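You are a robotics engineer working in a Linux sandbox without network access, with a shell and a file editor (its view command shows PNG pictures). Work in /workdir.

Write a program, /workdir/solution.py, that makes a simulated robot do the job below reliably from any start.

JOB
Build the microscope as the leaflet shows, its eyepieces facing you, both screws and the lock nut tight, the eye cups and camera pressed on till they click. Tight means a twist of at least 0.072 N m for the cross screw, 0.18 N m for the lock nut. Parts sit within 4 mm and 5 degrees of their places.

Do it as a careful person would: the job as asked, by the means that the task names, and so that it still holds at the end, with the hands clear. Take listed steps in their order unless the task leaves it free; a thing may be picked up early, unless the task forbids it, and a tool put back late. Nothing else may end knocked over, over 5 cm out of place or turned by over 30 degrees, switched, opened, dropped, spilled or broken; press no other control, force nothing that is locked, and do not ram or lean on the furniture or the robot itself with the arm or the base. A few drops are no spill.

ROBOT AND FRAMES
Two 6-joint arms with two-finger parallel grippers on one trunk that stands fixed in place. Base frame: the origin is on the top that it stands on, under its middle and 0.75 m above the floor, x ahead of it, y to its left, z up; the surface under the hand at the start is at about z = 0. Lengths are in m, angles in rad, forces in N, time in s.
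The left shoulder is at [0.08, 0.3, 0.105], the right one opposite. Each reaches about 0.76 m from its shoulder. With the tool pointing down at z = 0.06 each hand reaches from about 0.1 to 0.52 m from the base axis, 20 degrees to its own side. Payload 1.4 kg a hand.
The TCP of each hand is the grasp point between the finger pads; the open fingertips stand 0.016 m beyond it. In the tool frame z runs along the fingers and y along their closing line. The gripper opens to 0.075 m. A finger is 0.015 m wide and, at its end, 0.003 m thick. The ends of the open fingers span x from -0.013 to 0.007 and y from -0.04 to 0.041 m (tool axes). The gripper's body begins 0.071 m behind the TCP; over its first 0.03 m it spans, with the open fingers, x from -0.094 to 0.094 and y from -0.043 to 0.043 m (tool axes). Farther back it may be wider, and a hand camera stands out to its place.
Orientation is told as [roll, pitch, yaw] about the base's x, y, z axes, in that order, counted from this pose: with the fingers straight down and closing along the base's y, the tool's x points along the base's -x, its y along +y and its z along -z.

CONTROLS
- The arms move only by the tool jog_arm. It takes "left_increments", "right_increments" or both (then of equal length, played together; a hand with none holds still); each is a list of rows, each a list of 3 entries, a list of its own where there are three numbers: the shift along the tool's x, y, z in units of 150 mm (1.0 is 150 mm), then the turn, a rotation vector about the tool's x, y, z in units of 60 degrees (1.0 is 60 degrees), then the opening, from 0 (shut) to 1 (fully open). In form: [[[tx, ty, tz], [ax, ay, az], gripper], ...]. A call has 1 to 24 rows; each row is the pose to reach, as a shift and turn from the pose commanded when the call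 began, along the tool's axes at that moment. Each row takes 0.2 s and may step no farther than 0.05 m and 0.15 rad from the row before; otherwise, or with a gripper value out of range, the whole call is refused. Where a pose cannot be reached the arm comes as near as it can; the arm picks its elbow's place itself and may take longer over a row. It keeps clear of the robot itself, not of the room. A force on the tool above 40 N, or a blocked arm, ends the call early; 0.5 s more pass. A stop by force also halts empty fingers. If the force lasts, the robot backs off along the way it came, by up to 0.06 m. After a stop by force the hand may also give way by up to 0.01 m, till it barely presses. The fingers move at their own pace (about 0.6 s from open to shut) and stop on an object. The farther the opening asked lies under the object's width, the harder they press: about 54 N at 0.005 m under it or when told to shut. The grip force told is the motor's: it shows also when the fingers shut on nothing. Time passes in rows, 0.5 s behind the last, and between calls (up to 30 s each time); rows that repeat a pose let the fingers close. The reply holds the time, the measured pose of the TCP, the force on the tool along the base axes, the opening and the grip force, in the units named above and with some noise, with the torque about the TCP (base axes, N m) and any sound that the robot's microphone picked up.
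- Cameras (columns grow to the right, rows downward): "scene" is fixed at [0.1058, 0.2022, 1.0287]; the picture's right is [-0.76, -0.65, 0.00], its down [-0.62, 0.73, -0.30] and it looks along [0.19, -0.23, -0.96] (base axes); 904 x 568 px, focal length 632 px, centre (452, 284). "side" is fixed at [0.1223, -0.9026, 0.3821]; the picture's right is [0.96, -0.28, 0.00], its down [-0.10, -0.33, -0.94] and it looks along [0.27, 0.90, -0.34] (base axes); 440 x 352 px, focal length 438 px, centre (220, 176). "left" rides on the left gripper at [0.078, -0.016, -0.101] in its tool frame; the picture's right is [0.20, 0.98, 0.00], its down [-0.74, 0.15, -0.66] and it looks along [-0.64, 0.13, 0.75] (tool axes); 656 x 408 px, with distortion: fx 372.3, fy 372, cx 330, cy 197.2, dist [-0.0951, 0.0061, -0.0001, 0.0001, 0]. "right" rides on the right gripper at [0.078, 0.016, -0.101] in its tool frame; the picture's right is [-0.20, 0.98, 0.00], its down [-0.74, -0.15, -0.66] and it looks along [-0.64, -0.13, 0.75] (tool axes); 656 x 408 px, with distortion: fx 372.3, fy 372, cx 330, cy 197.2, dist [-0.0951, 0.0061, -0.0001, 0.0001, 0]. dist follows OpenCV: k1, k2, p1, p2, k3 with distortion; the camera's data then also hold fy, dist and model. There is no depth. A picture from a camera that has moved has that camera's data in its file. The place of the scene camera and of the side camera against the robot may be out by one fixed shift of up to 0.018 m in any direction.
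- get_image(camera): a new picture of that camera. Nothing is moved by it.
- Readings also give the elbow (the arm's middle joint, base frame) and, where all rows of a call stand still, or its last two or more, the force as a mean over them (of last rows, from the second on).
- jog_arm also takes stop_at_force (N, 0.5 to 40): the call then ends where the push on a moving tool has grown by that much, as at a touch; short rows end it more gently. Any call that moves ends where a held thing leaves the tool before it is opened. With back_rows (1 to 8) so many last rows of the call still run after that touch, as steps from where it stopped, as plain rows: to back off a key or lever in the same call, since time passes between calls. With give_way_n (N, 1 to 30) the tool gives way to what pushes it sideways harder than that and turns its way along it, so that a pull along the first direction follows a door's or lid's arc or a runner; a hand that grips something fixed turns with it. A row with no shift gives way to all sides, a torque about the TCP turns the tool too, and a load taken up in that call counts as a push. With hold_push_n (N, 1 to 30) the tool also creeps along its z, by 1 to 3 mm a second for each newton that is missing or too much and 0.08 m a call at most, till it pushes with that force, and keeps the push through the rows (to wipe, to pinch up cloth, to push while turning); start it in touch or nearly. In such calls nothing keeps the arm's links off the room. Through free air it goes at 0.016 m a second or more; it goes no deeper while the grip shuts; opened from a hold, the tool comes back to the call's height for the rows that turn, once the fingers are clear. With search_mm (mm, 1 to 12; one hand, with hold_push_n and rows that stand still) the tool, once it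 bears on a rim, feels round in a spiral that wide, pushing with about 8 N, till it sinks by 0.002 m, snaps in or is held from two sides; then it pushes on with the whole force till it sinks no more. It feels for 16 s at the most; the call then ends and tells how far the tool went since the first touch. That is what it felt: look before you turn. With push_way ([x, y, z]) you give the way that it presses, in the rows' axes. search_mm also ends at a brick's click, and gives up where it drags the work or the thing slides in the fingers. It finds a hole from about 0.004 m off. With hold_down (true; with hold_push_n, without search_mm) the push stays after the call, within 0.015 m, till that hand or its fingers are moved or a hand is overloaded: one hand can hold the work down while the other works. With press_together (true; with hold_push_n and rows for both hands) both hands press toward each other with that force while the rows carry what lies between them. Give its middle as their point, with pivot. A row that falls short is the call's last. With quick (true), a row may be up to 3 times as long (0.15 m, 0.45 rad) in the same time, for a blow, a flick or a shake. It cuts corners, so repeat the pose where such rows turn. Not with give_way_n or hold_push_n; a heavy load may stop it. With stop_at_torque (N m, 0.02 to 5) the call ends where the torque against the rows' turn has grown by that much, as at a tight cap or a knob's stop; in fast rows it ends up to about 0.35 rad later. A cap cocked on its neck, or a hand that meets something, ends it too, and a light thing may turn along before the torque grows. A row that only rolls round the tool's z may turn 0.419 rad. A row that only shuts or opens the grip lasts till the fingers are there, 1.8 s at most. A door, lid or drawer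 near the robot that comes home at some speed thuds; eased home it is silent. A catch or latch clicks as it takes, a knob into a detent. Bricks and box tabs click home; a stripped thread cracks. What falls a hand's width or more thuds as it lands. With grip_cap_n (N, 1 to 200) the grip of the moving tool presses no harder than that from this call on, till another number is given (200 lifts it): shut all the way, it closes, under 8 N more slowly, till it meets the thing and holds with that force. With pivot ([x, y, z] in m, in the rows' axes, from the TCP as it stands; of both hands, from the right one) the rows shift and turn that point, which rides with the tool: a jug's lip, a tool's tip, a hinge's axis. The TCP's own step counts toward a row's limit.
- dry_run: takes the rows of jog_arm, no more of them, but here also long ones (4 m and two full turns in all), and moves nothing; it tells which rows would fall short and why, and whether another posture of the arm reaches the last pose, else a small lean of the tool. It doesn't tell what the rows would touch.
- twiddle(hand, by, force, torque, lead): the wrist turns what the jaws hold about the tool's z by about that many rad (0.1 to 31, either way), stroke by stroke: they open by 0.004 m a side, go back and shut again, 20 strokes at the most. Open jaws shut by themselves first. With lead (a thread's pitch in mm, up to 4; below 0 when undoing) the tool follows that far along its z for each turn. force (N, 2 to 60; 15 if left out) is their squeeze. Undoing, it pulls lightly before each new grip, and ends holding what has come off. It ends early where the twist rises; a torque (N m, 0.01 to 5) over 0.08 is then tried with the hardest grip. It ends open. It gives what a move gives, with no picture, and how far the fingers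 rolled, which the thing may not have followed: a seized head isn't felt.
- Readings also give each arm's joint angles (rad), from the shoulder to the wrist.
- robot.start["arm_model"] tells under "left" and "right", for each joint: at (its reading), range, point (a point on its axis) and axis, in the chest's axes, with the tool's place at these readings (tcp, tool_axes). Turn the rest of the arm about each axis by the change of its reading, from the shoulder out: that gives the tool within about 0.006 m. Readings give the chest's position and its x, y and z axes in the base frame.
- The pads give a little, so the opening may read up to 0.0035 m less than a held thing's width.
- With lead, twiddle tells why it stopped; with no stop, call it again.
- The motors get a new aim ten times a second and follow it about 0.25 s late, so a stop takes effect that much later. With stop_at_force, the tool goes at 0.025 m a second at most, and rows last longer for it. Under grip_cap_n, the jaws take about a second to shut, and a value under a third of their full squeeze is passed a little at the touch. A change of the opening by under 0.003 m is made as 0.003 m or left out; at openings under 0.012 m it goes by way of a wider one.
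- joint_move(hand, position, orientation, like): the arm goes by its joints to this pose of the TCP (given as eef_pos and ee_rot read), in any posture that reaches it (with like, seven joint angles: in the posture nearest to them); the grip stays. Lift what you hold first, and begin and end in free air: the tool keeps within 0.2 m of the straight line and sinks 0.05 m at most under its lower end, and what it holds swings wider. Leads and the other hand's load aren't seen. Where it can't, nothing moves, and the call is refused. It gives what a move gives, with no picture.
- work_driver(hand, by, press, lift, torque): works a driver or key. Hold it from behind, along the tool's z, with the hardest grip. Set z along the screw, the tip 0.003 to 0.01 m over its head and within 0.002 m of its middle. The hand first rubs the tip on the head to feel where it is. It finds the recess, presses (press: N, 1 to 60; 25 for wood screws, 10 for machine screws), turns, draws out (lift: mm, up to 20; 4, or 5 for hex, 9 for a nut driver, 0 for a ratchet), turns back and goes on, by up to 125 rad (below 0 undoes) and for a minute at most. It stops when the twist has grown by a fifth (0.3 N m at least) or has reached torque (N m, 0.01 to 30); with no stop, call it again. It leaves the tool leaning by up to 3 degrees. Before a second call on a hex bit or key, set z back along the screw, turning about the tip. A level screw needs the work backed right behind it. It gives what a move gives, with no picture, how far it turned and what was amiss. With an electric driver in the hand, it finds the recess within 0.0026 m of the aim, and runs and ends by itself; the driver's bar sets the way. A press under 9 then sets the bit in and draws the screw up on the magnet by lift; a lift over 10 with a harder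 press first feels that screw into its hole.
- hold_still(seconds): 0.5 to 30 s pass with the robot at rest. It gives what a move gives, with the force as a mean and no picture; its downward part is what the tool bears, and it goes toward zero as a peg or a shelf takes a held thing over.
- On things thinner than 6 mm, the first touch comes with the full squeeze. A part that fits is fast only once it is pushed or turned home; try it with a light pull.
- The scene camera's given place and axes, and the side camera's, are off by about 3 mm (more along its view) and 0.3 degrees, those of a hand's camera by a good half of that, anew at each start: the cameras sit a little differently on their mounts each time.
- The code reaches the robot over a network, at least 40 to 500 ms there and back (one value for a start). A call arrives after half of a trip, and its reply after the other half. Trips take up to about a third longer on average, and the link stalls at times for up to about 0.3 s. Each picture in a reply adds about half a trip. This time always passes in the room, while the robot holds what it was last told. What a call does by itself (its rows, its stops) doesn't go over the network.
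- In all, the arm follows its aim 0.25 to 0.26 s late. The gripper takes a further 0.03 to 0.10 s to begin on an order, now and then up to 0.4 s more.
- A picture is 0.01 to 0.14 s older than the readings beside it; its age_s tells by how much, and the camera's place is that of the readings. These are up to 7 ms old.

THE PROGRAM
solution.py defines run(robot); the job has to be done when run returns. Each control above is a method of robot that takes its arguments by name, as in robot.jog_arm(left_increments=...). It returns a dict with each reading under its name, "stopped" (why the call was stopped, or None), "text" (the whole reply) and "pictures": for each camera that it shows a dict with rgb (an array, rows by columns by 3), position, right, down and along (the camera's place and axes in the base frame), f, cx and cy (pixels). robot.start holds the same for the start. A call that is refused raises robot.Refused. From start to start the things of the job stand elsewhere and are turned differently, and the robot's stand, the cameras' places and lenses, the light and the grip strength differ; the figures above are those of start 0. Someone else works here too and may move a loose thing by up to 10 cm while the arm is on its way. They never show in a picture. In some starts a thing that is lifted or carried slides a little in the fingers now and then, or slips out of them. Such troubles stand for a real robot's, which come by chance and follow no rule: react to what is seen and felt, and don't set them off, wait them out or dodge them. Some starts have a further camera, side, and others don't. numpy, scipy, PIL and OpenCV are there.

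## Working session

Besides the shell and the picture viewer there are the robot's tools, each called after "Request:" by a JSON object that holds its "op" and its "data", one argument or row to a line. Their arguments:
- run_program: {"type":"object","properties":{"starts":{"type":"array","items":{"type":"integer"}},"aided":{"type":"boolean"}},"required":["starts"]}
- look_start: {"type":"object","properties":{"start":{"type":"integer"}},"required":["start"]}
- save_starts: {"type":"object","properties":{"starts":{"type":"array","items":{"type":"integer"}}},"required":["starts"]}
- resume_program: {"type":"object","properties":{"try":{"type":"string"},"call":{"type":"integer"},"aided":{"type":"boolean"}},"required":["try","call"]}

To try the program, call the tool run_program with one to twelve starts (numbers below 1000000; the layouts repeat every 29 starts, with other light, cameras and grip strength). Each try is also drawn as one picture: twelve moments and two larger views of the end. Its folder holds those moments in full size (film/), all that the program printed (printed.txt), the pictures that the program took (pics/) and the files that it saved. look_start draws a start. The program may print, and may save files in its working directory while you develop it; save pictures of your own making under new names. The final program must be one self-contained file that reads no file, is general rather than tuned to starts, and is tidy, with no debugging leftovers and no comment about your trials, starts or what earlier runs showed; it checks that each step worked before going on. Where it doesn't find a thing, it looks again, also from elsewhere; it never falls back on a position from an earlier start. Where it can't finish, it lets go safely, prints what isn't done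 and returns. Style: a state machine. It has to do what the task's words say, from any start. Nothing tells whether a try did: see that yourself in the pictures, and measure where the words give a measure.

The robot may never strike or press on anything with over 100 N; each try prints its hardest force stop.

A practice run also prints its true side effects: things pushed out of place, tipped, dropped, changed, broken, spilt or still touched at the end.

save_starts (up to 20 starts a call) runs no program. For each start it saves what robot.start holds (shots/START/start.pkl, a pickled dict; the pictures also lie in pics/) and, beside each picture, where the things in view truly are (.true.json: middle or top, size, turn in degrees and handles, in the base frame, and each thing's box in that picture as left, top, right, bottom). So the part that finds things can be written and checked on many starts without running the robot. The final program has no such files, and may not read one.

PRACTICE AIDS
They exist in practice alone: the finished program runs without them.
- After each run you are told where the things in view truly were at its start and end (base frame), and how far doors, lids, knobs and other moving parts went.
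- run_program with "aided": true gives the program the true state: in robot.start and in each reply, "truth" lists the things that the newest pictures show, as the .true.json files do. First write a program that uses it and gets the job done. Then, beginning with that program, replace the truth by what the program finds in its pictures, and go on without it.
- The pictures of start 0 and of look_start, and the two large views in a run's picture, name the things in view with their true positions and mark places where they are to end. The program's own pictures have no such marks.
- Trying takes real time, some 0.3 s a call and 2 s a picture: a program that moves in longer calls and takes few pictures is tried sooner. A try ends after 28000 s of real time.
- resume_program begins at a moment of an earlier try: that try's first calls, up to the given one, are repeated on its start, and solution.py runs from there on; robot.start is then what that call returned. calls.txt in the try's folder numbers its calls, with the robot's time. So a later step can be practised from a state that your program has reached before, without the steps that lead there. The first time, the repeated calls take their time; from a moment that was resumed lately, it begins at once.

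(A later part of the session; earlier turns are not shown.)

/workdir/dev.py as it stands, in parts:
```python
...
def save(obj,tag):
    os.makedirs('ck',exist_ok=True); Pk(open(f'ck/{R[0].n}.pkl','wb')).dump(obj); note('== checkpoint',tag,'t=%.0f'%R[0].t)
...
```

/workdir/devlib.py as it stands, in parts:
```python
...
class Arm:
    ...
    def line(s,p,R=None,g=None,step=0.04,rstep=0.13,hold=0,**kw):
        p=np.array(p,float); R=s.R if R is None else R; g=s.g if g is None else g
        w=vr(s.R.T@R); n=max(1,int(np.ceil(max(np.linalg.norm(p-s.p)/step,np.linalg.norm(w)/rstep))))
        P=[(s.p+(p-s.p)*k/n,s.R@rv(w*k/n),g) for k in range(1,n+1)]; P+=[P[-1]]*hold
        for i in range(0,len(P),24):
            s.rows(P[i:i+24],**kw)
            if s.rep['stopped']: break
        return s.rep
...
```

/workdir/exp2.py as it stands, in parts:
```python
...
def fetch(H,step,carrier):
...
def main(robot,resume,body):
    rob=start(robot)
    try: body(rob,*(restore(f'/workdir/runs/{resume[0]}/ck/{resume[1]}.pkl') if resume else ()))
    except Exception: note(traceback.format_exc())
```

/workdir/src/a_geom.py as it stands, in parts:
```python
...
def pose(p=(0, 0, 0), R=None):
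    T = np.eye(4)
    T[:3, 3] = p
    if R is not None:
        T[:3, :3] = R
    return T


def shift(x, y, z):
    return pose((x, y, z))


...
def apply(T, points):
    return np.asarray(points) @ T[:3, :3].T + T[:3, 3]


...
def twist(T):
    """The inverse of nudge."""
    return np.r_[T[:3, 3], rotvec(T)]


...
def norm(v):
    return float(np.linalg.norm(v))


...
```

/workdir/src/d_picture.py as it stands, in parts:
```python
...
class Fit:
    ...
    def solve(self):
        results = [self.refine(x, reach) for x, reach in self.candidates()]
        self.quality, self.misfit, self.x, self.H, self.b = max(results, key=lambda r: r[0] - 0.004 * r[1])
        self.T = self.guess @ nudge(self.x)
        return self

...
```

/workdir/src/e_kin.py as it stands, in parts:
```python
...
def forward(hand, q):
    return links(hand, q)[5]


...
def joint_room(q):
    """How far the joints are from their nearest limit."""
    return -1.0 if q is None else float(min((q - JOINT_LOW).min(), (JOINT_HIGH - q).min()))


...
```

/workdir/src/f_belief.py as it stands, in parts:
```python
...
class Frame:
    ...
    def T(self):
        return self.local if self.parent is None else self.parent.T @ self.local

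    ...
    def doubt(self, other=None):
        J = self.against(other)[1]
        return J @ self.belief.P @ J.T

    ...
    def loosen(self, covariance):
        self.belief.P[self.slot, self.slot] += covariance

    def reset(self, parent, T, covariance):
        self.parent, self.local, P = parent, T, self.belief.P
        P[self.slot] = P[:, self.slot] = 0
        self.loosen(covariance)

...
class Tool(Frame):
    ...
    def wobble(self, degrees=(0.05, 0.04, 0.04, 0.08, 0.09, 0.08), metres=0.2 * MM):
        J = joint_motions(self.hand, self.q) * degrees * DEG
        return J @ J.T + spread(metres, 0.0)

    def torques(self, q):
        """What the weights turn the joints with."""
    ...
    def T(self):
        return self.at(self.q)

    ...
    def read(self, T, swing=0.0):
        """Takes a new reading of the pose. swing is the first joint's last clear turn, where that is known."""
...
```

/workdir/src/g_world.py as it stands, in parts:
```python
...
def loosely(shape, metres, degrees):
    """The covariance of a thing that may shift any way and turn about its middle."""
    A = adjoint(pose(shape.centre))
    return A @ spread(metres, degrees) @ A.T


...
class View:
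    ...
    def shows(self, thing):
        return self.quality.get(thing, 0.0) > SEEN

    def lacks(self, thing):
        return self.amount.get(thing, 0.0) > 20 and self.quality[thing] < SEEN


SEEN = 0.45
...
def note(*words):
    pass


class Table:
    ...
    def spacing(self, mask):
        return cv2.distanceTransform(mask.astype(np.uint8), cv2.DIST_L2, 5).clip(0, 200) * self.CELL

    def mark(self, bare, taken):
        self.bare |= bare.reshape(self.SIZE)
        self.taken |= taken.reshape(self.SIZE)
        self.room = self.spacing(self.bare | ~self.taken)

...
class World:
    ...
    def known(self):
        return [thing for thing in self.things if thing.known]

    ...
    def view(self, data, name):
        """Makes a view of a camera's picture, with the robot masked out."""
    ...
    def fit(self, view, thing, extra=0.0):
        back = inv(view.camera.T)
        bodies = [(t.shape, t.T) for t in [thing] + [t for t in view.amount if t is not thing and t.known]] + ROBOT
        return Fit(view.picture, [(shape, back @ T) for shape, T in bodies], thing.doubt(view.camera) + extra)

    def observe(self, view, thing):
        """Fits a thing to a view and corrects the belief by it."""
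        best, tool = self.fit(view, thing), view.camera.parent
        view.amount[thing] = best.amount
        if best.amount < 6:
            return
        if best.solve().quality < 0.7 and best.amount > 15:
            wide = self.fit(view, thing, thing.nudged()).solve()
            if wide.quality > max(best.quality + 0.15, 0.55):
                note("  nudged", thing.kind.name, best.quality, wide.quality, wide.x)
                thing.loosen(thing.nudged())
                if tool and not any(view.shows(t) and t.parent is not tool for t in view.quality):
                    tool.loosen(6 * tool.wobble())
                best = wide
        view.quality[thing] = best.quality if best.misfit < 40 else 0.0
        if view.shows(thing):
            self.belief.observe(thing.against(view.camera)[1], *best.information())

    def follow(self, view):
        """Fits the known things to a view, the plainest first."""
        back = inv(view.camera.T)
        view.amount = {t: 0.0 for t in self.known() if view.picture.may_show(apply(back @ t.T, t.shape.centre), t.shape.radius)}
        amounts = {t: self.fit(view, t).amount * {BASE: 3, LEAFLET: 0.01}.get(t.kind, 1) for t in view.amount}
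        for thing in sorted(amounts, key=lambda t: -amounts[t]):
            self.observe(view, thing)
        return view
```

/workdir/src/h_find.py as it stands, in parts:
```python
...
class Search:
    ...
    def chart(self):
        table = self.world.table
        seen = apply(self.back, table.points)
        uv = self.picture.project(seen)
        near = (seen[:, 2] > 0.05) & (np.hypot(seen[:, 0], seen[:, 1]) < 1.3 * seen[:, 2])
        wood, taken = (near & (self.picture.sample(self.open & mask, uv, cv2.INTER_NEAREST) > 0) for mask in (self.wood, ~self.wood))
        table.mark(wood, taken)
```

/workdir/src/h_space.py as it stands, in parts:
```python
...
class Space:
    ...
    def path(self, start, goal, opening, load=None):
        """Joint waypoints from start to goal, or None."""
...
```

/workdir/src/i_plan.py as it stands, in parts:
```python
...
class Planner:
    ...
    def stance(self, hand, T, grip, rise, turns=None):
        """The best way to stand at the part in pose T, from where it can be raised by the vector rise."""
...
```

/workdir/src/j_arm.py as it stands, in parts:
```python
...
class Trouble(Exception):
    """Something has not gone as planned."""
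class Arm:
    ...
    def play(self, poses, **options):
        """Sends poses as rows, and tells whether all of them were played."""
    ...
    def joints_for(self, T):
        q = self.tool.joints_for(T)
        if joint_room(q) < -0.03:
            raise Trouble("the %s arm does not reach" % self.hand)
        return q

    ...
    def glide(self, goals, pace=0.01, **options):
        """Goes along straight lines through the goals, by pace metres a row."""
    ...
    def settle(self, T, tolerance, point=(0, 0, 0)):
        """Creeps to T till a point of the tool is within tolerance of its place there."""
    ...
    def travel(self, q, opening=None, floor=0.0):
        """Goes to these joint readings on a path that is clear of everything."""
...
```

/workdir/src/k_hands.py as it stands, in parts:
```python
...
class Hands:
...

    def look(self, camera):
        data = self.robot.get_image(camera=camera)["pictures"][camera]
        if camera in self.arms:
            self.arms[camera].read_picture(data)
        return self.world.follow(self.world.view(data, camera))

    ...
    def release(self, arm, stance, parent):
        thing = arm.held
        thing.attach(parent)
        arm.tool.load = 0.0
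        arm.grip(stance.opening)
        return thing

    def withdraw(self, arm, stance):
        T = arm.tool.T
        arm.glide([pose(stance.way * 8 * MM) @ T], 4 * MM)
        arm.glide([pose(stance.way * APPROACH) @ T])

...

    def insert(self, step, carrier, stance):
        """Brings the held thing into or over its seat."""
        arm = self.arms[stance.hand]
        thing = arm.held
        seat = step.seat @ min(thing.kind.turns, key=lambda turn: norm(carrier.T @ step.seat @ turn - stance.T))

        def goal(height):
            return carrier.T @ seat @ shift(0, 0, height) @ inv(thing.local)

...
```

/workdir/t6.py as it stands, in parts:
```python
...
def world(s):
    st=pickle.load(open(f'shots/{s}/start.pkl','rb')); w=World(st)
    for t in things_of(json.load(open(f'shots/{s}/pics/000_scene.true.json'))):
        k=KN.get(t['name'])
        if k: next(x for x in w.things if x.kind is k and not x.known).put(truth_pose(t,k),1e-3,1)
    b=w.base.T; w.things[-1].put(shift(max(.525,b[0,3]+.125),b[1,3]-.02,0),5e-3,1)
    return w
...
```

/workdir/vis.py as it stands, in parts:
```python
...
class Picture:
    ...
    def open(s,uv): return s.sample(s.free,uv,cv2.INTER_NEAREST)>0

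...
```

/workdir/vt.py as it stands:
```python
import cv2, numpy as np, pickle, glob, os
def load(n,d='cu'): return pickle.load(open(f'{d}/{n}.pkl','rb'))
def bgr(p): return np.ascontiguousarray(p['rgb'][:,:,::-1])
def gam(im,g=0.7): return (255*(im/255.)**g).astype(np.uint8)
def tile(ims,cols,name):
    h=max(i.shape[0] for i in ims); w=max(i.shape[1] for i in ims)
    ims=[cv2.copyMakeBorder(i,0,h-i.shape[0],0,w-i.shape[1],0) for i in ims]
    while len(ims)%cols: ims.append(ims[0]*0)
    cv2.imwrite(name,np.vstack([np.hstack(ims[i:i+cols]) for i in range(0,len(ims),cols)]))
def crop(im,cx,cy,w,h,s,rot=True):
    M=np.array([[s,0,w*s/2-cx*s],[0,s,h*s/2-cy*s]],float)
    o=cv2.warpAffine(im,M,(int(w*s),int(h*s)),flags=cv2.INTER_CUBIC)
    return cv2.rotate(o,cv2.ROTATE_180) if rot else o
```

```bash
cd /workdir; sed -n '/surveyed/,$p' runs/017_start1/log.txt | grep -v patch | cut -c1-330
```

```text
52 == checkpoint surveyed t=123
52 missing
52 fittings 0
52 transfer right c0.7 l10 w60 h180^ c0.6 l10 w60 h-165^ [0.355 -0.24]
55   nudged long spacer 0.3704 0.9433 [-0.3 3.3 0.1|0.0 -0.0 -0.0]
55   look arm:320/0.59 base:69/0.85 disc:130/0.92 space:59/0.94 cup:43/0.81 nut:44/0.96 tube:23/0.55 block:14/0.73 space:12/0.03 camer:8/0.82
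57   look arm:199/0.58 disc:133/0.92 base:40/0.91 space:52/0.80 nut:40/0.97 cup:11/0.97 tube:7/0.39
60 grip stage disc 0.058 [0.4 0.7 0.3|-0.0 0.2 -0.2]
64   look base:249/0.88 lamp:256/0.71 disc:104/0.67 space:54/0.89 arm:18/0.95 leafl:14/0.40
65 put stage disc [0.2 -0.8 -0.2|0.0 0.3 -0.2]
69   nudged leaflet 0.2484 0.8874 [5.8 1.3 0.0|-0.0 -0.0 1.2]
69   look base:274/0.89 lamp:366/0.75 disc:129/0.93 space:14/0.16 leafl:22/0.89
69 fittings 0
69 transfer right c0.5 l0 w60 h155 c0.5 l0 w60 h0 [0.355 -0.24]
71   look base:293/0.89 lamp:362/0.80 disc:135/0.93 leafl:37/0.79
73   nudged leaflet 0.4556 0.9323 [2.1 0.6 0.0|-0.0 -0.0 0.6]
73   look base:215/0.86 lamp:325/0.86 disc:140/0.93 arm:34/0.94 leafl:39/0.93
76 grip stage disc 0.058 [-0.7 -0.0 0.5|0.0 -0.2 0.2]
79   nudged short spacer 0.696 0.8961 [-0.7 -0.4 0.0|-0.0 -0.0 -2.4]
79   look base:258/0.85 lamp:257/0.79 disc:106/0.75 space:60/0.90 arm:27/0.91 leafl:37/0.94
80 put stage disc [-0.3 0.2 -0.1|0.2 -0.1 0.3]
84   look base:294/0.90 lamp:366/0.81 disc:135/0.92 arm:8/0.98 leafl:39/0.77
84 fittings 0
84 transfer right c0.5 l0 w60 h-167 c0.5 l0 w60 h0 [0.355 -0.24]
86   nudged leaflet 0.6507 0.95 [0.7 1.5 -0.0|0.0 -0.0 -1.7]
86   look base:295/0.89 lamp:366/0.79 disc:135/0.93 leafl:40/0.95
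88   look base:226/0.86 lamp:323/0.85 disc:140/0.93 arm:35/0.91 space:8/0.84 leafl:39/0.97
97 grip stage disc 0.058 [0.1 -0.2 -0.5|0.0 -0.3 -0.1]
100   look base:276/0.88 lamp:259/0.78 disc:107/0.70 space:58/0.89 arm:30/0.91 leafl:39/0.95
101 put stage disc [-0.1 0.2 -0.4|0.1 0.1 0.1]
105   look base:291/0.89 lamp:364/0.80 disc:135/0.93 space:10/0.93 leafl:39/0.95
105 fittings 0
105 transfer right c0.5 l0 w60 h-176 c0.5 l0 w60 h0 [0.355 -0.24]
107   look base:294/0.89 lamp:365/0.79 disc:135/0.93 space:10/0.92 leafl:39/0.95
109   look base:228/0.87 lamp:321/0.85 disc:140/0.93 arm:35/0.94 space:11/0.91 leafl:39/0.97
114 grip stage disc 0.058 [-0.2 0.0 0.5|0.3 -0.1 -0.0]
117   look base:265/0.85 lamp:259/0.78 disc:105/0.73 space:54/0.90 arm:34/0.94 leafl:37/0.98
118 put stage disc [-0.7 -0.0 -0.7|0.0 0.1 0.3]
122   look base:291/0.89 lamp:363/0.80 disc:135/0.93 space:10/0.87 leafl:39/0.95
122 fittings 0
122 transfer right c0.5 l0 w60 h-176 c0.5 l0 w60 h0 [0.355 -0.24]
124   look base:294/0.89 lamp:363/0.80 disc:135/0.93 space:10/0.91 leafl:39/0.95
126   look base:238/0.88 lamp:323/0.84 disc:140/0.92 arm:36/0.91 space:11/0.87 leafl:40/0.97
129 grip stage disc 0.058 [-0.2 0.0 0.6|0.0 -0.1 0.1]
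132   look base:267/0.88 lamp:255/0.79 disc:105/0.73 space:58/0.89 arm:30/0.94 leafl:36/0.98
133 put stage disc [-0.1 -0.1 -0.1|-0.0 0.1 0.1]
137   look base:292/0.89 lamp:362/0.80 disc:135/0.92 space:10/0.91 leafl:39/0.95
137 fittings 0
137 transfer right c0.5 l0 w60 h-171 c0.5 l0 w60 h0 [0.355 -0.24]
139   look base:293/0.89 lamp:362/0.79 disc:135/0.92 space:10/0.92 leafl:39/0.95
141   look base:241/0.88 lamp:323/0.84 disc:140/0.92 arm:34/0.91 space:13/0.83 leafl:40/0.95
144 grip stage disc 0.058 [0.0 0.4 0.1|0.0 0.1 -0.1]
147   look base:265/0.88 lamp:255/0.77 disc:105/0.71 space:57/0.87 arm:31/0.94 leafl:37/0.97
148 put stage disc [-0.0 0.0 0.1|-0.1 0.2 -0.0]
152   look base:293/0.89 lamp:363/0.80 disc:135/0.92 space:10/0.92 leafl:39/0.95
152 == checkpoint held t=248
152 Traceback (most recent call last):
  File "/workdir/exp2.py", line 27, in main
    try: body(rob,*(restore(f'/workdir/runs/{resume[0]}/ck/{resume[1]}.pkl') if resume else ()))
         ~~~~^^^^^^^^^^^^^^^^^^^^^^^^^^^^^^^^^^^^^^^^^^^^^^^^^^^^^^^^^^^^^^^^^^^^^^^^^^^^^^^^^^^
  File "solution.py", line 8, in body
    seat=step.seat@min(thing.kind.turns,key=lambda turn:norm(carrier.T@step.seat@turn-st.T))
                       ^^^^^^^^^^
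AttributeError: 'NoneType' object has no attribute 'kind'
```

```bash
cd /workdir; python3 - <<'E'
p='src/g_world.py'; s=open(p).read()
s=s.replace('''    def mark(self, bare, taken):
        self.bare |= bare.reshape(self.SIZE)
        self.taken |= taken.reshape(self.SIZE)
''','''    def mark(self, bare, taken, things):
        named = np.zeros(self.SIZE, np.uint8)
        for thing in things:
            cells = (apply(thing.T, thing.kind.skin)[:, :2] - self.CORNER) / self.CELL
            cv2.fillConvexPoly(named, cv2.convexHull(np.round(cells[:, ::-1]).astype(np.int32)), 1)
        self.bare |= bare.reshape(self.SIZE)
        self.taken = (self.taken | taken.reshape(self.SIZE)) & (self.spacing(named == 0) > 0.02)
''')
s=s.replace('''        amounts = {t: self.fit(view, t).amount * {BASE: 3, LEAFLET: 0.01}.get(t.kind, 1) for t in view.amount}''','''        amounts = {t: self.fit(view, t).amount * (3 if t.kind is BASE else 1) for t in view.amount if t.kind is not LEAFLET}''')
s=s.replace("return self.amount.get(thing, 0.0) > 20 and self.quality[thing] < SEEN","return thing in self.quality and self.amount[thing] > 20 and not self.shows(thing)")
open(p,'w').write(s)
p='src/h_find.py'; s=open(p).read()
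s=s.replace("table.mark(wood, taken)","table.mark(wood, taken, self.world.known())")
open(p,'w').write(s)
E
cat > solution.py <<'E'
import sys; sys.path.insert(0,'/workdir')
from exp2 import *
def body(rob,H,built,st):
    w=H.world; z=np.zeros(w.table.SIZE,bool); w.table.mark(z,z,w.known())
    st=fetch(H,STEPS[0],w.base); save((H,built,st),'held')
    arm=H.arms['right']; thing=arm.held; step=STEPS[0]; carrier=w.base
    seat=step.seat@min(thing.kind.turns,key=lambda turn:norm(carrier.T@step.seat@turn-st.T))
    goal=lambda h,x=0,y=0: carrier.T@seat@mm(x,y,0)@shift(0,0,h)@inv(thing.local)
    off=lambda: twist(inv(carrier.T@seat)@thing.T)
    arm.travel(arm.joints_for(goal(step.depth+HOVER))); H.look('right')
    for x,y in [(0,0),(1,0),(0,1.5),(-2,0),(0,-3),(0,0)]:
        arm.glide([goal(step.depth+4*MM,x,y)],5*MM); H.look('right'); arm.settle(goal(step.depth+3*MM,x,y),.4*MM,thing.local[:3,3])
        note('hover',x,y,off(),'tip',apply(inv(carrier.T)@arm.tool.T,(0,0,.016))[2]-.021,arm.force); t=rob.t
        way=arm.aim[:3,:3].T@-(carrier.T@seat)[:3,2]
        arm.play([arm.aim]*2,hold_push_n=6,search_mm=4,push_way=way.tolist()); note('after',off(),arm.force,rob.t-t)
        arm.tool.loosen(25*arm.tool.wobble()); thing.loosen(loosely(thing.shape,.5*MM,1)); H.look('right'); note('seen',off())
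        arm.aim,arm.lead=arm.told,np.zeros(6)
        arm.glide([pose(UP*10*MM)@arm.tool.T],4*MM); arm.tool.loosen(25*arm.tool.wobble())
def run(robot): main(robot,('017_start1',52),body)
E
cat > lg.sh <<'E'
#!/bin/sh
# lg.sh RUN [width]: the log without look lines
grep -v -e '  look' -e '   patch' -e '   review' /workdir/runs/$(printf %03d $1)_start${3:-*}/log.txt | cut -c1-${2:-260}
E
chmod +x lg.sh
```

```text
(no output)
```

Request:
{"op": "resume_program", "data": {
  "try": "017_start1",
  "call": 52
}}

```text
start 1: the program ran to its end; ended at 297 s after 71 calls; force stops 0; side effects: mi stage is still touched; picture: runs/018_start1/film.png
truly, at the start (base frame, m): microscope base middle [0.361, -0.376, 0.015], turned -92.0 degrees; stage disc middle [0.166, -0.244, 0.004], turned 85.0 degrees; stage clip middle [0.087, -0.442, 0.009], turned -126.0 degrees; stage clip middle [0.15, -0.45, 0.009], turned 165.0 degrees; upright column middle [0.607, -0.025, 0.089], turned -122.0 degrees; long spacer middle [0.137, -0.125, 0.035], turned 121.0 degrees; ring lamp middle [0.422, -0.201, 0.01], turned 177.0 degrees; short spacer middle [0.478, -0.041, 0.01], turned 79.0 degrees; focus arm middle [0.253, -0.194, 0.025], turned -179.0 degrees; zoom barrel middle [0.471, -0.511, 0.051], turned 90.0 degrees; binocular head middle [0.546, -0.698, 0.031], turned 175.0 degrees; eyepiece middle [0.214, -0.631, 0.022], turned -93.0 degrees; eyepiece middle [0.41, -0.546, 0.022], turned -99.0 degrees; camera tube middle [0.3, -0.55, 0.021], turned 162.0 degrees; cross screw middle [0.517, -0.628, 0.004], turned 10.0 degrees; cross screw middle [0.31, -0.627, 0.004], turned 24.0 degrees
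truly, at the end (base frame, m): microscope base middle [0.361, -0.376, 0.015], turned -92.0 degrees; stage disc middle [0.324, -0.373, 0.029], turned 83.0 degrees; stage clip middle [0.087, -0.442, 0.009], turned -126.0 degrees; stage clip middle [0.15, -0.45, 0.009], turned 165.0 degrees; upright column middle [0.607, -0.025, 0.089], turned -122.0 degrees; long spacer middle [0.137, -0.125, 0.035], turned 121.0 degrees; ring lamp middle [0.422, -0.201, 0.01], turned 177.0 degrees; short spacer middle [0.478, -0.041, 0.01], turned 79.0 degrees; focus arm middle [0.253, -0.194, 0.025], turned -179.0 degrees; zoom barrel middle [0.471, -0.511, 0.051], turned 90.0 degrees; binocular head middle [0.546, -0.698, 0.031], turned 175.0 degrees; eyepiece middle [0.214, -0.631, 0.022], turned -93.0 degrees; eyepiece middle [0.41, -0.546, 0.022], turned -99.0 degrees; camera tube middle [0.3, -0.55, 0.021], turned 162.0 degrees; cross screw middle [0.31, -0.627, 0.004], turned 24.0 degrees; lock nut middle [0.208, -0.348, 0.009], turned 18.0 degrees
```

```bash
cd /workdir; ./lg.sh 18 400
```

```text
52 fittings 12 c0.6 l0 w60 h-111 c0.6 l0 w60 h-111 c0.6 l0 w60 h-111
52 pick c0.6 l0 w60 h-3 fit c0.6 l0 w60 h-111
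59 grip stage disc 0.0577 [0.2 0.1 0.1|0.1 0.0 -0.2]
60 == checkpoint held t=138
70 hover 0 0 [0.3 0.5 6.1|0.1 0.0 -0.1] tip 0.006138 [-3.3 0.6 -0.7]
71    ! the right tool went since the first touch: [0.0001, -0.0002, 0.0004]
71 after [0.5 -0.1 -0.7|1.3 -0.4 -0.2] [0.6 2.6 7.6] 17.9
72 seen [0.5 0.9 0.4|1.3 -0.6 -0.3]
79 hover 1 0 [1.2 -0.3 6.1|-0.1 -0.0 -0.1] tip 0.006155 [-0.9 0.4 -0.7]
80    ! the right tool went since the first touch: [-0.0003, 0.0004, -0.0001]
80 after [0.2 0.8 -0.6|0.1 0.2 -0.5] [3 -2.5 6.5] 17.9
81 seen [-0.2 0.2 0.1|-0.2 -0.3 -0.6]
88 hover 0 1.5 [0.1 1.2 6.2|0.0 -0.1 0.0] tip 0.00621 [-1.3 1 -1.1]
89    ! the right tool went since the first touch: [-0.0003, -0.0001, 0.0005]
89 after [0.2 -0.3 0.0|1.4 -0.1 0.3] [-2.8 3.3 4] 17.9
90 seen [-0.0 1.1 0.9|1.5 -0.4 0.3]
98 hover -2 0 [-2.0 -0.2 6.2|-0.1 0.2 -0.0] tip 0.00598 [-0.6 0.2 -0.5]
99    ! the right tool went since the first touch: [-0.0005, -0.0001, 0.0007]
99 after [-1.7 -1.2 0.4|0.9 -1.7 -0.4] [0.1 2.1 4.7] 17.8
100 seen [-0.5 -0.8 1.0|1.8 -1.6 -0.3]
109 hover 0 -3 [0.2 -2.7 6.1|-0.0 0.1 -0.1] tip 0.00601 [-0.5 -0.5 -0.7]
110    ! the right tool went since the first touch: [0.0001, -0.0002, 0.0001]
110 after [-0.1 -1.7 -0.4|0.9 0.3 -0.1] [3.9 2.4 8.4] 17.9
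111 seen [-0.3 -0.9 0.4|1.1 0.3 -0.0]
120 hover 0 0 [-0.5 -0.3 5.8|0.1 0.1 -0.2] tip 0.005635 [2.9 -0.2 0.6]
121    ! the right tool went since the first touch: [-0.0006, 0.0002, 0.0]
121 after [-1.6 0.7 0.0|0.5 -1.6 -0.6] [-0.3 -0.8 6.7] 17.7
122 seen [-0.3 0.3 0.6|-0.2 -1.6 -0.6]
```

```bash
cd /workdir; python3 - <<'E'
p='src/k_hands.py'; s=open(p).read()
a=s.index('    def insert(')
s=s[:a].rstrip()+'\n'
open(p,'w').write(s)
E
cat > src/l_fit.py <<'E'
from k_hands import *
# ---------------------------------------------------------------------------------------------
# Fitting a held part into or over its seat.


class Fitting:
    def __init__(self, hands, step, carrier, stance):
        self.hands, self.step, self.carrier, self.stance = hands, step, carrier, stance
        self.arm = hands.arms[stance.hand]
        self.thing = self.arm.held
        self.seat = step.seat @ min(step.kind.turns, key=lambda turn: norm(carrier.T @ step.seat @ turn - stance.T))

    @property
    def axis(self):
        return (self.carrier.T @ self.seat)[:3, 2]

    def goal(self, height):
        return self.carrier.T @ self.seat @ shift(0, 0, height) @ inv(self.thing.local)

    def offset(self):
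        return twist(inv(self.carrier.T @ self.seat) @ self.thing.T)

    def look(self):
        if not self.hands.look(self.arm.hand).shows(self.thing):
            note("held thing not seen")

    def look_in_touch(self):
        """The wrist bends under a load, and the part may slide in the fingers."""
        tool = self.arm.tool
        tool.loosen(40 * tool.wobble())
        self.thing.loosen(loosely(self.thing.shape, 0.4 * MM, 0.7))
        self.look()
        tool.loosen(40 * tool.wobble())

    def hover(self):
        arm, depth, tip = self.arm, self.step.depth, self.thing.local[:3, 3]
        arm.travel(arm.joints_for(self.goal(depth + HOVER)))
        self.look()
        arm.settle(self.goal(depth + HOVER), 1.5 * MM, tip)
        arm.glide([self.goal(depth + 4 * MM)], 5 * MM)
        self.look()
        arm.settle(self.goal(depth + 3 * MM), 0.4 * MM, tip)
        note("hover", self.offset(), np.sqrt(np.diag(self.thing.doubt(self.carrier))), arm.force)

    def feel(self, push, width):
        arm = self.arm
        arm.play([arm.aim] * 2, hold_push_n=push, search_mm=width, push_way=(arm.aim[:3, :3].T @ -self.axis).tolist())
        arm.aim, arm.lead = arm.told, np.zeros(6)

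    def enter(self):
        arm, step = self.arm, self.step
        probe = min(6 * MM, step.depth - step.short + 1.5 * MM)
        arm.glide([self.goal(step.depth - probe)], 1.5 * MM)
        note("probe", self.offset() - [0, 0, step.depth, 0, 0, 0], arm.force)
        self.look_in_touch()
        note("seen", self.offset() - [0, 0, step.depth, 0, 0, 0])
        if step.depth - self.offset()[2] < 0.45 * probe:
            self.feel(6, 4)
            self.look_in_touch()
            note("felt", self.offset() - [0, 0, step.depth, 0, 0, 0], arm.force)
            if step.depth - self.offset()[2] < 0.45 * probe:
                raise Trouble("the %s does not go in" % step.name)

    def slide(self):
        arm, step = self.arm, self.step
        while self.offset()[2] > step.short + 0.02:
            height = self.offset()[2]
            arm.glide([self.goal(max(height - 0.04, step.short + 0.01))], 6 * MM)
            self.look_in_touch()
            note("slid", self.offset(), arm.force)
            if self.offset()[2] > height - 5 * MM:
                raise Trouble("the %s jams" % step.name)
        arm.glide([self.goal(step.short - 2 * MM)], 3 * MM)
        note("home", self.offset(), arm.force)

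    def let_go(self):
        self.hands.release(self.arm, self.stance, self.carrier)
        self.thing.reset(self.carrier, self.seat @ shift(0, 0, 0), loosely(self.thing.shape, 1.5 * MM, 2))
        self.hands.withdraw(self.arm, self.stance)
        view = self.hands.look(self.arm.hand)
        note("result", view.shows(self.thing), twist(inv(self.seat) @ self.thing.local))
E
cat > solution.py <<'E'
import sys; sys.path.insert(0,'/workdir')
from exp2 import *
def body(rob,H,built,st):
    w=H.world
    for step in STEPS[len(built)-1:5]:
        note('=====',step.name); carrier=built[step.carrier]
        if not H.arms['right'].held: st=fetch(H,step,carrier); save((H,built,st),'held')
        F=Fitting(H,step,carrier,st); F.hover(); F.enter(); F.slide()
        if step.finish=='screw': save((H,built,st),'started'); return
        F.let_go(); built[step.name]=F.thing; save((H,built,None),'done')
def run(robot): main(robot,('018_start1',60),body)
E
```

```text
(no output)
```

Request:
{"op": "resume_program", "data": {
  "try": "018_start1",
  "call": 60
}}

```text
start 1: the program ran to its end; ended at 170 s after 14 calls; force stops 0; side effects: mi base is still touched; mi stage is still touched; picture: runs/019_start1/film.png
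truly, at the start (base frame, m): microscope base middle [0.361, -0.376, 0.015], turned -92.0 degrees; stage disc middle [0.166, -0.244, 0.004], turned 85.0 degrees; stage clip middle [0.087, -0.442, 0.009], turned -126.0 degrees; stage clip middle [0.15, -0.45, 0.009], turned 165.0 degrees; upright column middle [0.607, -0.025, 0.089], turned -122.0 degrees; long spacer middle [0.137, -0.125, 0.035], turned 121.0 degrees; ring lamp middle [0.422, -0.201, 0.01], turned 177.0 degrees; short spacer middle [0.478, -0.041, 0.01], turned 79.0 degrees; focus arm middle [0.253, -0.194, 0.025], turned -179.0 degrees; zoom barrel middle [0.471, -0.511, 0.051], turned 90.0 degrees; binocular head middle [0.546, -0.698, 0.031], turned 175.0 degrees; eyepiece middle [0.214, -0.631, 0.022], turned -93.0 degrees; eyepiece middle [0.41, -0.546, 0.022], turned -99.0 degrees; camera tube middle [0.3, -0.55, 0.021], turned 162.0 degrees; cross screw middle [0.517, -0.628, 0.004], turned 10.0 degrees; cross screw middle [0.31, -0.627, 0.004], turned 24.0 degrees
truly, at the end (base frame, m): microscope base middle [0.361, -0.376, 0.015], turned -92.0 degrees; stage disc middle [0.332, -0.374, 0.023], turned 81.0 degrees; stage clip middle [0.087, -0.442, 0.009], turned -126.0 degrees; stage clip middle [0.15, -0.45, 0.009], turned 165.0 degrees; upright column middle [0.607, -0.025, 0.089], turned -122.0 degrees; long spacer middle [0.137, -0.125, 0.035], turned 121.0 degrees; ring lamp middle [0.422, -0.201, 0.01], turned 177.0 degrees; short spacer middle [0.478, -0.041, 0.01], turned 79.0 degrees; focus arm middle [0.253, -0.194, 0.025], turned -179.0 degrees; zoom barrel middle [0.471, -0.511, 0.051], turned 90.0 degrees; binocular head middle [0.546, -0.698, 0.031], turned 175.0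 degrees; eyepiece middle [0.214, -0.631, 0.022], turned -93.0 degrees; eyepiece middle [0.41, -0.546, 0.022], turned -99.0 degrees; camera tube middle [0.3, -0.55, 0.021], turned 162.0 degrees; lock nut middle [0.208, -0.348, 0.009], turned 18.0 degrees; eye cup middle [0.357, -0.522, 0.008], turned 157.0 degrees
```

```bash
cd /workdir; ./lg.sh 19 220
```

```text
60 ===== stage disc
64   nudged stage disc 0.6911 0.8775 [-3.0 0.8 2.5|-0.5 -1.1 -0.0]
70 hover [1.4 -0.5 5.6|-0.3 -0.4 0.1] [0.4 0.4 0.4|0.4 0.5 0.5] [2.6 -1.6 -0.4]
71 probe [1.0 -0.6 1.0|-0.5 -0.7 0.2] [3.3 -0.5 11.4]
72   nudged stage disc 0.547 0.9012 [3.0 -0.7 -2.4|0.8 0.8 -0.0]
72 seen [4.2 -1.2 -0.4|0.2 0.1 0.3]
73    ! the right tool went since the first touch: [-0.0017, 0.0018, -0.0009]
74 felt [0.8 1.1 -1.0|3.6 2.8 -1.3] [-3.8 5.7 7.3]
74 Traceback (most recent call last):
  File "/workdir/exp2.py", line 27, in main
    try: body(rob,*(restore(f'/workdir/runs/{resume[0]}/ck/{resume[1]}.pkl') if resume else ()))
         ~~~~^^^^^^^^^^^^^^^^^^^^^^^^^^^^^^^^^^^^^^^^^^^^^^^^^^^^^^^^^^^^^^^^^^^^^^^^^^^^^^^^^^^
  File "solution.py", line 8, in body
    F=Fitting(H,step,carrier,st); F.hover(); F.enter(); F.slide()
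                                             ~~~~~~~^^
  File "/workdir/src/l_fit.py", line 62, in enter
    raise Trouble("the %s does not go in" % step.name)
j_arm.Trouble: the stage disc does not go in
```

```bash
cd /workdir; grep look runs/019_start1/log.txt | cut -c1-120; ls runs/019_start1/o; python3 ov.py 19 64 72 -s 2 -k disc -c 0,0,300,220 >/dev/null; cp v/a.png v/b.png; python3 ov.py 19 64 72 -b -s 2 -k disc -c 0,0,300,220; python3 -c "
import cv2
from vt import tile
tile([cv2.imread(f'v/{n}.png') for n in 'ab'],1,'v/a.png')"
```

```text
62   look base:280/0.83 lamp:144/0.70 cup:131/0.73 camer:125/0.73 disc:108/0.93 tube:89/0.62 barre:11/0.50
64   look base:260/0.84 camer:129/0.72 cup:116/0.76 lamp:110/0.72 disc:108/0.88 tube:74/0.61
72   look base:232/0.85 cup:129/0.77 camer:123/0.70 disc:106/0.90 lamp:97/0.71 tube:61/0.69
74   look base:219/0.85 disc:108/0.82 lamp:108/0.69 cup:100/0.76 camer:63/0.79 tube:54/0.71
62.z
64.z
72.z
74.z
```

View /workdir/v/a.png

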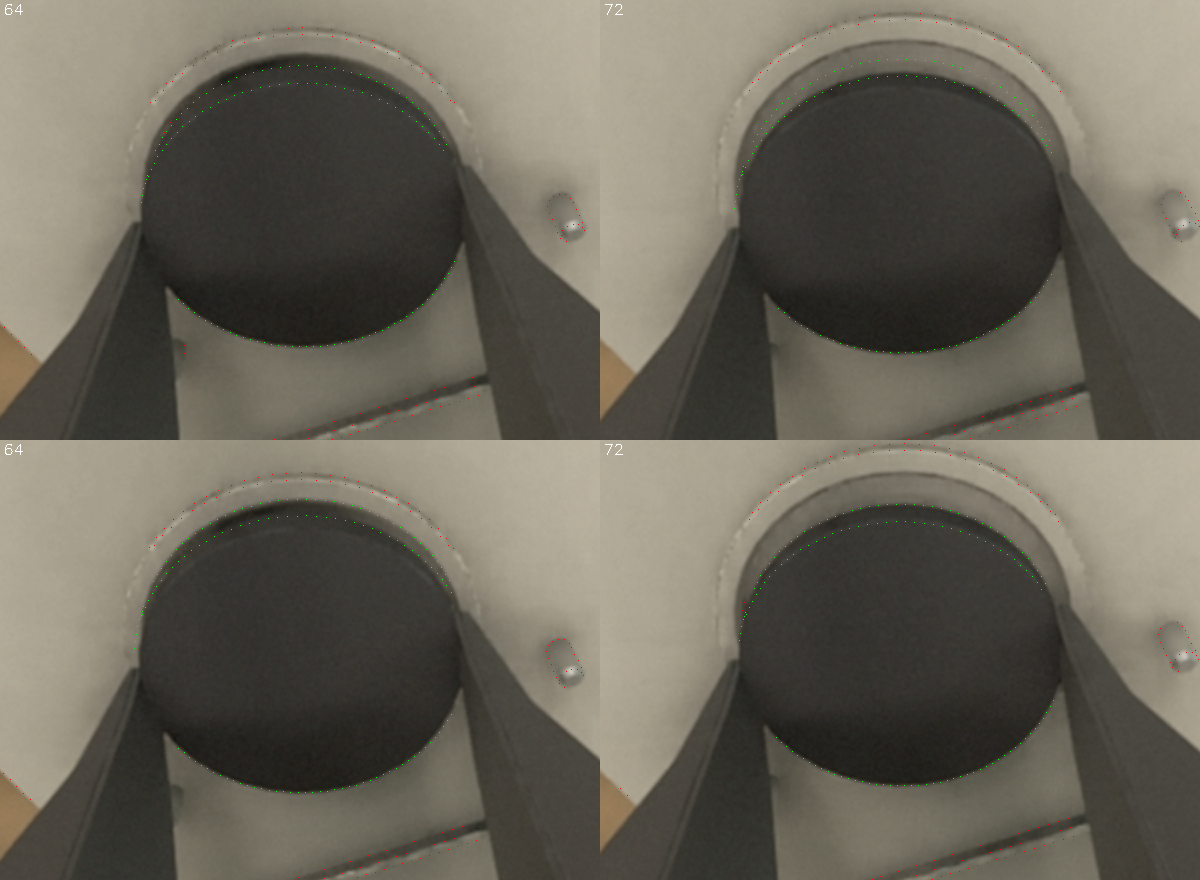

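```bash
cd /workdir; python3 - <<'E'
p='src/g_world.py'; s=open(p).read()
s=s.replace('''    def observe(self, view, thing):
        """Fits a thing to a view and corrects the belief by it."""''','''    def observe(self, view, thing, steady=False):
        """Fits a thing to a view and corrects the belief by it. A steady thing is sought farther off only if it isn't seen."""''')
s=s.replace("if best.solve().quality < 0.7 and best.amount > 15:","if best.solve().quality < (SEEN if steady else 0.7) and best.amount > 15:")
s=s.replace("def follow(self, view):","def follow(self, view, steady=None):").replace("            self.observe(view, thing)\n        return view","            self.observe(view, thing, thing is steady)\n        return view")
open(p,'w').write(s)
p='src/k_hands.py'; s=open(p).read()
s=s.replace("def look(self, camera):","def look(self, camera, steady=None):").replace("self.world.follow(self.world.view(data, camera))","self.world.follow(self.world.view(data, camera), steady)")
open(p,'w').write(s)
p='src/l_fit.py'; s=open(p).read()
s=s.replace('''    def look(self):
        if not self.hands.look(self.arm.hand).shows(self.thing):''','''    def look(self, near=True):
        """Near its seat, a part's shadow may be taken for it."""
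        if not self.hands.look(self.arm.hand, self.thing if near else None).shows(self.thing):''')
s=s.replace('''(depth + HOVER)))
        self.look()''','''(depth + HOVER)))
        self.look(False)''')
open(p,'w').write(s)
E
```

```text
(no output)
```

Request:
{"op": "resume_program", "data": {
  "try": "018_start1",
  "call": 60
}}

```text
start 1: the program ran to its end; ended at 310 s after 108 calls; force stops 0; side effects: mi column is still touched; picture: runs/020_start1/film.png
truly, at the start (base frame, m): microscope base middle [0.361, -0.376, 0.015], turned -92.0 degrees; stage disc middle [0.166, -0.244, 0.004], turned 85.0 degrees; stage clip middle [0.087, -0.442, 0.009], turned -126.0 degrees; stage clip middle [0.15, -0.45, 0.009], turned 165.0 degrees; upright column middle [0.607, -0.025, 0.089], turned -122.0 degrees; long spacer middle [0.137, -0.125, 0.035], turned 121.0 degrees; ring lamp middle [0.422, -0.201, 0.01], turned 177.0 degrees; short spacer middle [0.478, -0.041, 0.01], turned 79.0 degrees; focus arm middle [0.253, -0.194, 0.025], turned -179.0 degrees; zoom barrel middle [0.471, -0.511, 0.051], turned 90.0 degrees; binocular head middle [0.546, -0.698, 0.031], turned 175.0 degrees; eyepiece middle [0.214, -0.631, 0.022], turned -93.0 degrees; eyepiece middle [0.41, -0.546, 0.022], turned -99.0 degrees; camera tube middle [0.3, -0.55, 0.021], turned 162.0 degrees; cross screw middle [0.517, -0.628, 0.004], turned 10.0 degrees; cross screw middle [0.31, -0.627, 0.004], turned 24.0 degrees
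truly, at the end (base frame, m): microscope base middle [0.361, -0.376, 0.015], turned -92.0 degrees; stage disc middle [0.331, -0.375, 0.022], turned 80.0 degrees; stage clip middle [0.35, -0.342, 0.027], turned -119.0 degrees; stage clip middle [0.347, -0.409, 0.027], turned 116.0 degrees; upright column middle [0.415, -0.376, 0.109], turned -92.0 degrees; long spacer middle [0.137, -0.125, 0.035], turned 121.0 degrees; ring lamp middle [0.422, -0.201, 0.01], turned 177.0 degrees; short spacer middle [0.478, -0.041, 0.01], turned 79.0 degrees; focus arm middle [0.253, -0.194, 0.025], turned -179.0 degrees; zoom barrel middle [0.471, -0.511, 0.051], turned 90.0 degrees; binocular head middle [0.546, -0.698, 0.031], turned 175.0 degrees; eyepiece middle [0.214, -0.631, 0.022], turned -93.0 degrees; eyepiece middle [0.41, -0.546, 0.022], turned -99.0 degrees; camera tube middle [0.3, -0.55, 0.021], turned 162.0 degrees; cross screw middle [0.517, -0.628, 0.004], turned 10.0 degrees; cross screw middle [0.31, -0.627, 0.004], turned 24.0 degrees
```

```bash
cd /workdir; ./lg.sh 20 200
```

```text
60 ===== stage disc
71 hover [0.3 0.9 6.4|0.3 -0.2 0.1] [0.3 0.3 0.3|0.2 0.3 0.5] [2.1 -0.3 0]
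72 probe [-0.5 0.3 -1.6|0.3 -0.2 -0.0] [-0.6 -0.1 3.1]
73 seen [-1.0 0.3 -0.9|0.2 -0.6 0.0]
74    ! the right tool went since the first touch: [0.0001, 0.0002, 0.0005]
75 felt [0.4 0.7 -2.3|0.9 -1.9 -0.2] [4.5 0.5 8.3]
76 home [-0.0 0.3 -0.2|0.2 0.2 -0.2] [-0.1 0.3 8.3]
80   nudged wooden block 0.5103 0.7746 [0.3 -2.1 -0.0|-0.0 0.0 1.5]
80   nudged zoom barrel 0.6205 0.8797 [1.2 -1.1 -0.0|-0.0 0.0 -0.0]
80   nudged screw 0.1379 0.6063 [0.3 -2.5 2.3|-0.5 -0.0 0.1]
80 result True [-0.7 0.4 0.7|0.4 0.6 -0.0]
80 == checkpoint done t=176
80 ===== left clip
80 fittings 88 c0.5 l0 w12 h-89 c0.5 l0 w12 h-89 c0.5 l10 w12 h60
80 pick c0.5 l10 w12 h54^ fit c0.6 l10 w12 h60^
81    ! right hand out of reach, approached as far as the arm can: row 19 (row 19: the arm would meet the robot's body; short by 0.003 m and 0.035 rad)
81 trouble the right arm was stopped on its way
81 fittings 88 c0.5 l0 w12 h-89 c0.5 l0 w12 h-89 c0.5 l10 w12 h60
81 pick c0.5 l10 w12 h54^ fit c0.6 l10 w12 h60^
83   nudged wooden block 0.2272 0.5587 [-0.4 2.2 -0.0|0.0 0.0 -1.8]
89 grip stage clip 0.0109 [0.4 0.5 0.4|0.2 0.2 -0.1]
90 == checkpoint held t=191
92   nudged stage disc 0.4318 0.8871 [2.1 1.4 -0.1|-2.6 2.5 0.0]
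94   nudged camera 0.6692 0.883 [0.1 0.4 -0.0|-0.0 -0.0 0.3]
100 hover [-0.9 -0.4 14.8|0.2 0.1 -0.0] [0.4 0.3 0.4|0.5 0.4 0.4] [-0.2 -0.2 0.4]
101 probe [-2.1 -1.1 -1.8|-0.0 0.4 -0.2] [-2.2 -2.2 8.2]
102 seen [-2.1 -0.7 -0.5|-0.3 0.5 -0.8]
103    ! the right tool went since the first touch: [-0.0004, -0.0031, -0.0108] / stopped in row 2 (right hand): it sank and bears again, or is held from two sides; the commanded pose is now the measu
104 felt [-0.2 0.2 -11.4|-1.0 3.7 -0.3] [-0.5 1.3 1.4]
105 home [-0.3 -0.1 -1.0|-0.3 0.4 -0.1] [-2 -1.2 3.1]
109 result True [-0.2 0.3 0.5|-0.1 0.5 0.6]
109 == checkpoint done t=221
109 ===== right clip
109 fittings 69 c0.5 l10 w12 h-65 c0.6 l0 w12 h-94 c0.6 l0 w12 h-94
109 pick c0.5 l0 w12 h-30 fit c0.6 l0 w12 h-94
111   nudged stage disc 0.5746 0.8349 [-0.2 -0.9 -1.2|2.0 -4.0 0.0]
117 grip stage clip 0.0109 [-0.3 -0.4 1.0|-0.2 0.1 0.1]
118 == checkpoint held t=234
129 hover [0.3 -0.1 13.9|0.1 -0.1 -0.1] [0.4 0.4 0.3|0.5 0.5 0.3] [0.7 -1.3 0.4]
130 probe [-0.0 -0.6 -5.2|0.2 0.5 0.0] [-0.1 0.1 0.9]
131 seen [0.3 -0.4 -4.6|0.2 1.1 0.6]
132 home [0.7 -0.8 -0.0|-0.0 0.5 0.5] [3.2 -1.9 4.3]
136 result True [0.2 -0.2 0.1|-0.2 0.0 0.2]
136 == checkpoint done t=253
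136 ===== column
136 fittings 32 c0.4 l39 w24 h-2 c0.4 l45 w24 h-2 c0.4 l33 w24 h-2
136 pick c0.8 l72 w24 h-32 fit c0.7 l72 w24 h-2
150 grip column 0.0238 [0.1 -0.2 0.9|0.3 0.2 0.0]
151 == checkpoint held t=274
164 hover [0.5 -0.2 6.1|-0.1 -0.0 -0.0] [0.6 1.0 0.7|0.5 0.2 0.5] [2.4 0 -3.3]
165 probe [0.4 1.5 -2.2|0.3 0.0 0.0] [0.1 -0.6 -0.4]
166 seen [1.2 2.2 -2.0|0.4 -0.0 -0.2]
167    ! the right tool went since the first touch: [-0.0036, 0.002, 0.0003]
168 felt [3.8 13.3 -0.3|9.8 -2.5 -1.5] [7.3 -3 3.1]
168 Traceback (most recent call last):
  File "/workdir/exp2.py", line 27, in main
    try: body(rob,*(restore(f'/workdir/runs/{resume[0]}/ck/{resume[1]}.pkl') if resume else ()))
         ~~~~^^^^^^^^^^^^^^^^^^^^^^^^^^^^^^^^^^^^^^^^^^^^^^^^^^^^^^^^^^^^^^^^^^^^^^^^^^^^^^^^^^^
  File "solution.py", line 8, in body
    F=Fitting(H,step,carrier,st); F.hover(); F.enter(); F.slide()
                                             ~~~~~~~^^
  File "/workdir/src/l_fit.py", line 63, in enter
    raise Trouble("the %s does not go in" % step.name)
j_arm.Trouble: the column does not go in
```

```bash
cd /workdir; cat > solution.py <<'E'
import sys; sys.path.insert(0,'/workdir')
from exp2 import *
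def body(rob,H,built=None,st=None):
    w=H.world; arm=H.use('right'); rng=np.random.default_rng(0); L=[]
    for p,lean,head in [((.33,-.37,.13),0,0),((.40,-.2,.22),50,20),((.42,-.1,.14),35,70),((.22,-.3,.12),10,180)]:
        T=pose(p)@rz(head*DEG)@ry(-lean*DEG)@DOWN
        q=arm.tool.joints_for(T)
        if joint_room(q)<.05: T=T@rz(math.pi); q=arm.tool.joints_for(T)
        arm.travel(q); c=q.copy()
        for k in range(45):
            c=q+(c-q)*.8+rng.normal(0,1,6)*rng.choice([.002,.005,.015],6)*[1,1,1,2,2,2]*(k%5!=4) if k%5!=4 else c
            q0=arm.tool.q; n=rng.choice([1,1,3]); arm.play([forward('right',c)]*n)
            L.append((p,c,q0,arm.tool.q,n,rob.t,arm.force,arm.reply['right_wrist_torque'],arm.tool.torques(q)))
    pickle.dump(L,open('L.pkl','wb'))
def run(robot): main(robot,('017_start1',52),body)
E
```

```text
(no output)
```

Request:
{"op": "resume_program", "data": {
  "try": "017_start1",
  "call": 52
}}

```text
start 1: the program ran to its end; ended at 324 s after 185 calls; force stops 0; side effects: none; picture: runs/021_start1/film.png
truly, at the start (base frame, m): microscope base middle [0.361, -0.376, 0.015], turned -92.0 degrees; stage disc middle [0.166, -0.244, 0.004], turned 85.0 degrees; stage clip middle [0.087, -0.442, 0.009], turned -126.0 degrees; stage clip middle [0.15, -0.45, 0.009], turned 165.0 degrees; upright column middle [0.607, -0.025, 0.089], turned -122.0 degrees; long spacer middle [0.137, -0.125, 0.035], turned 121.0 degrees; ring lamp middle [0.422, -0.201, 0.01], turned 177.0 degrees; short spacer middle [0.478, -0.041, 0.01], turned 79.0 degrees; focus arm middle [0.253, -0.194, 0.025], turned -179.0 degrees; zoom barrel middle [0.471, -0.511, 0.051], turned 90.0 degrees; binocular head middle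 [0.546, -0.698, 0.031], turned 175.0 degrees; eyepiece middle [0.214, -0.631, 0.022], turned -93.0 degrees; eyepiece middle [0.41, -0.546, 0.022], turned -99.0 degrees; camera tube middle [0.3, -0.55, 0.021], turned 162.0 degrees; cross screw middle [0.517, -0.628, 0.004], turned 10.0 degrees; cross screw middle [0.31, -0.627, 0.004], turned 24.0 degrees
truly, at the end (base frame, m): microscope base middle [0.361, -0.376, 0.015], turned -92.0 degrees; stage disc middle [0.166, -0.244, 0.004], turned 85.0 degrees; stage clip middle [0.087, -0.442, 0.009], turned -126.0 degrees; stage clip middle [0.15, -0.45, 0.009], turned 165.0 degrees; upright column middle [0.607, -0.025, 0.089], turned -122.0 degrees; long spacer middle [0.137, -0.125, 0.035], turned 121.0 degrees; ring lamp middle [0.422, -0.201, 0.01], turned 177.0 degrees; short spacer middle [0.478, -0.041, 0.01], turned 79.0 degrees; focus arm middle [0.253, -0.194, 0.025], turned -179.0 degrees; zoom barrel middle [0.471, -0.511, 0.051], turned 90.0 degrees; binocular head middle [0.546, -0.698, 0.031], turned 175.0 degrees; eyepiece middle [0.214, -0.631, 0.022], turned -93.0 degrees; eyepiece middle [0.41, -0.546, 0.022], turned -99.0 degrees; camera tube middle [0.3, -0.55, 0.021], turned 162.0 degrees; cross screw middle [0.31, -0.627, 0.004], turned 24.0 degrees; lock nut middle [0.208, -0.348, 0.009], turned 18.0 degrees
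```

```bash
cd /workdir; ./lg.sh 21 | tail -5; cat > t19.py <<'E'
import pickle,numpy as np,sys,glob,cv2
L=pickle.load(open(glob.glob(f'runs/{int(sys.argv[1]):03d}_*/L.pkl')[0],'rb'))
ps=list(dict.fromkeys(l[0] for l in L)); im=np.full((2*330,3*420,3),255,np.uint8); col=[(0,0,255),(0,160,0),(255,0,0),(0,0,0)]
for j in range(6):
    ox,oy=420*(j%3)+210,330*(j//3)+165; sc=[6000,6000,6000,3000,3000,3000][j]
    cv2.line(im,(ox-200,oy),(ox+200,oy),(180,)*3); cv2.line(im,(ox,oy-160),(ox,oy+160),(180,)*3); cv2.putText(im,f'J{j+1} tick .01',(ox-200,oy-140),0,.5,(0,0,0))
    for t in range(-3,4): cv2.circle(im,(int(ox+t*.01*sc),oy),2,(0,0,0),-1); cv2.circle(im,(ox,int(oy+t*.01*sc*2)),2,(0,0,0),-1) if abs(t*.02*sc)<160 else 0
    for p,c,q0,q1,n,*_ in L:
        x,y=c[j]-q0[j],c[j]-q1[j]
        if abs(x*sc)<205 and abs(y*sc*2)<160: cv2.circle(im,(int(ox+x*sc),int(oy-y*sc*2)),2,col[ps.index(p)],-1 if n==1 else 1)
cv2.imwrite('v/a.png',im)
E
python3 t19.py 21
```

```text
(no output)
```

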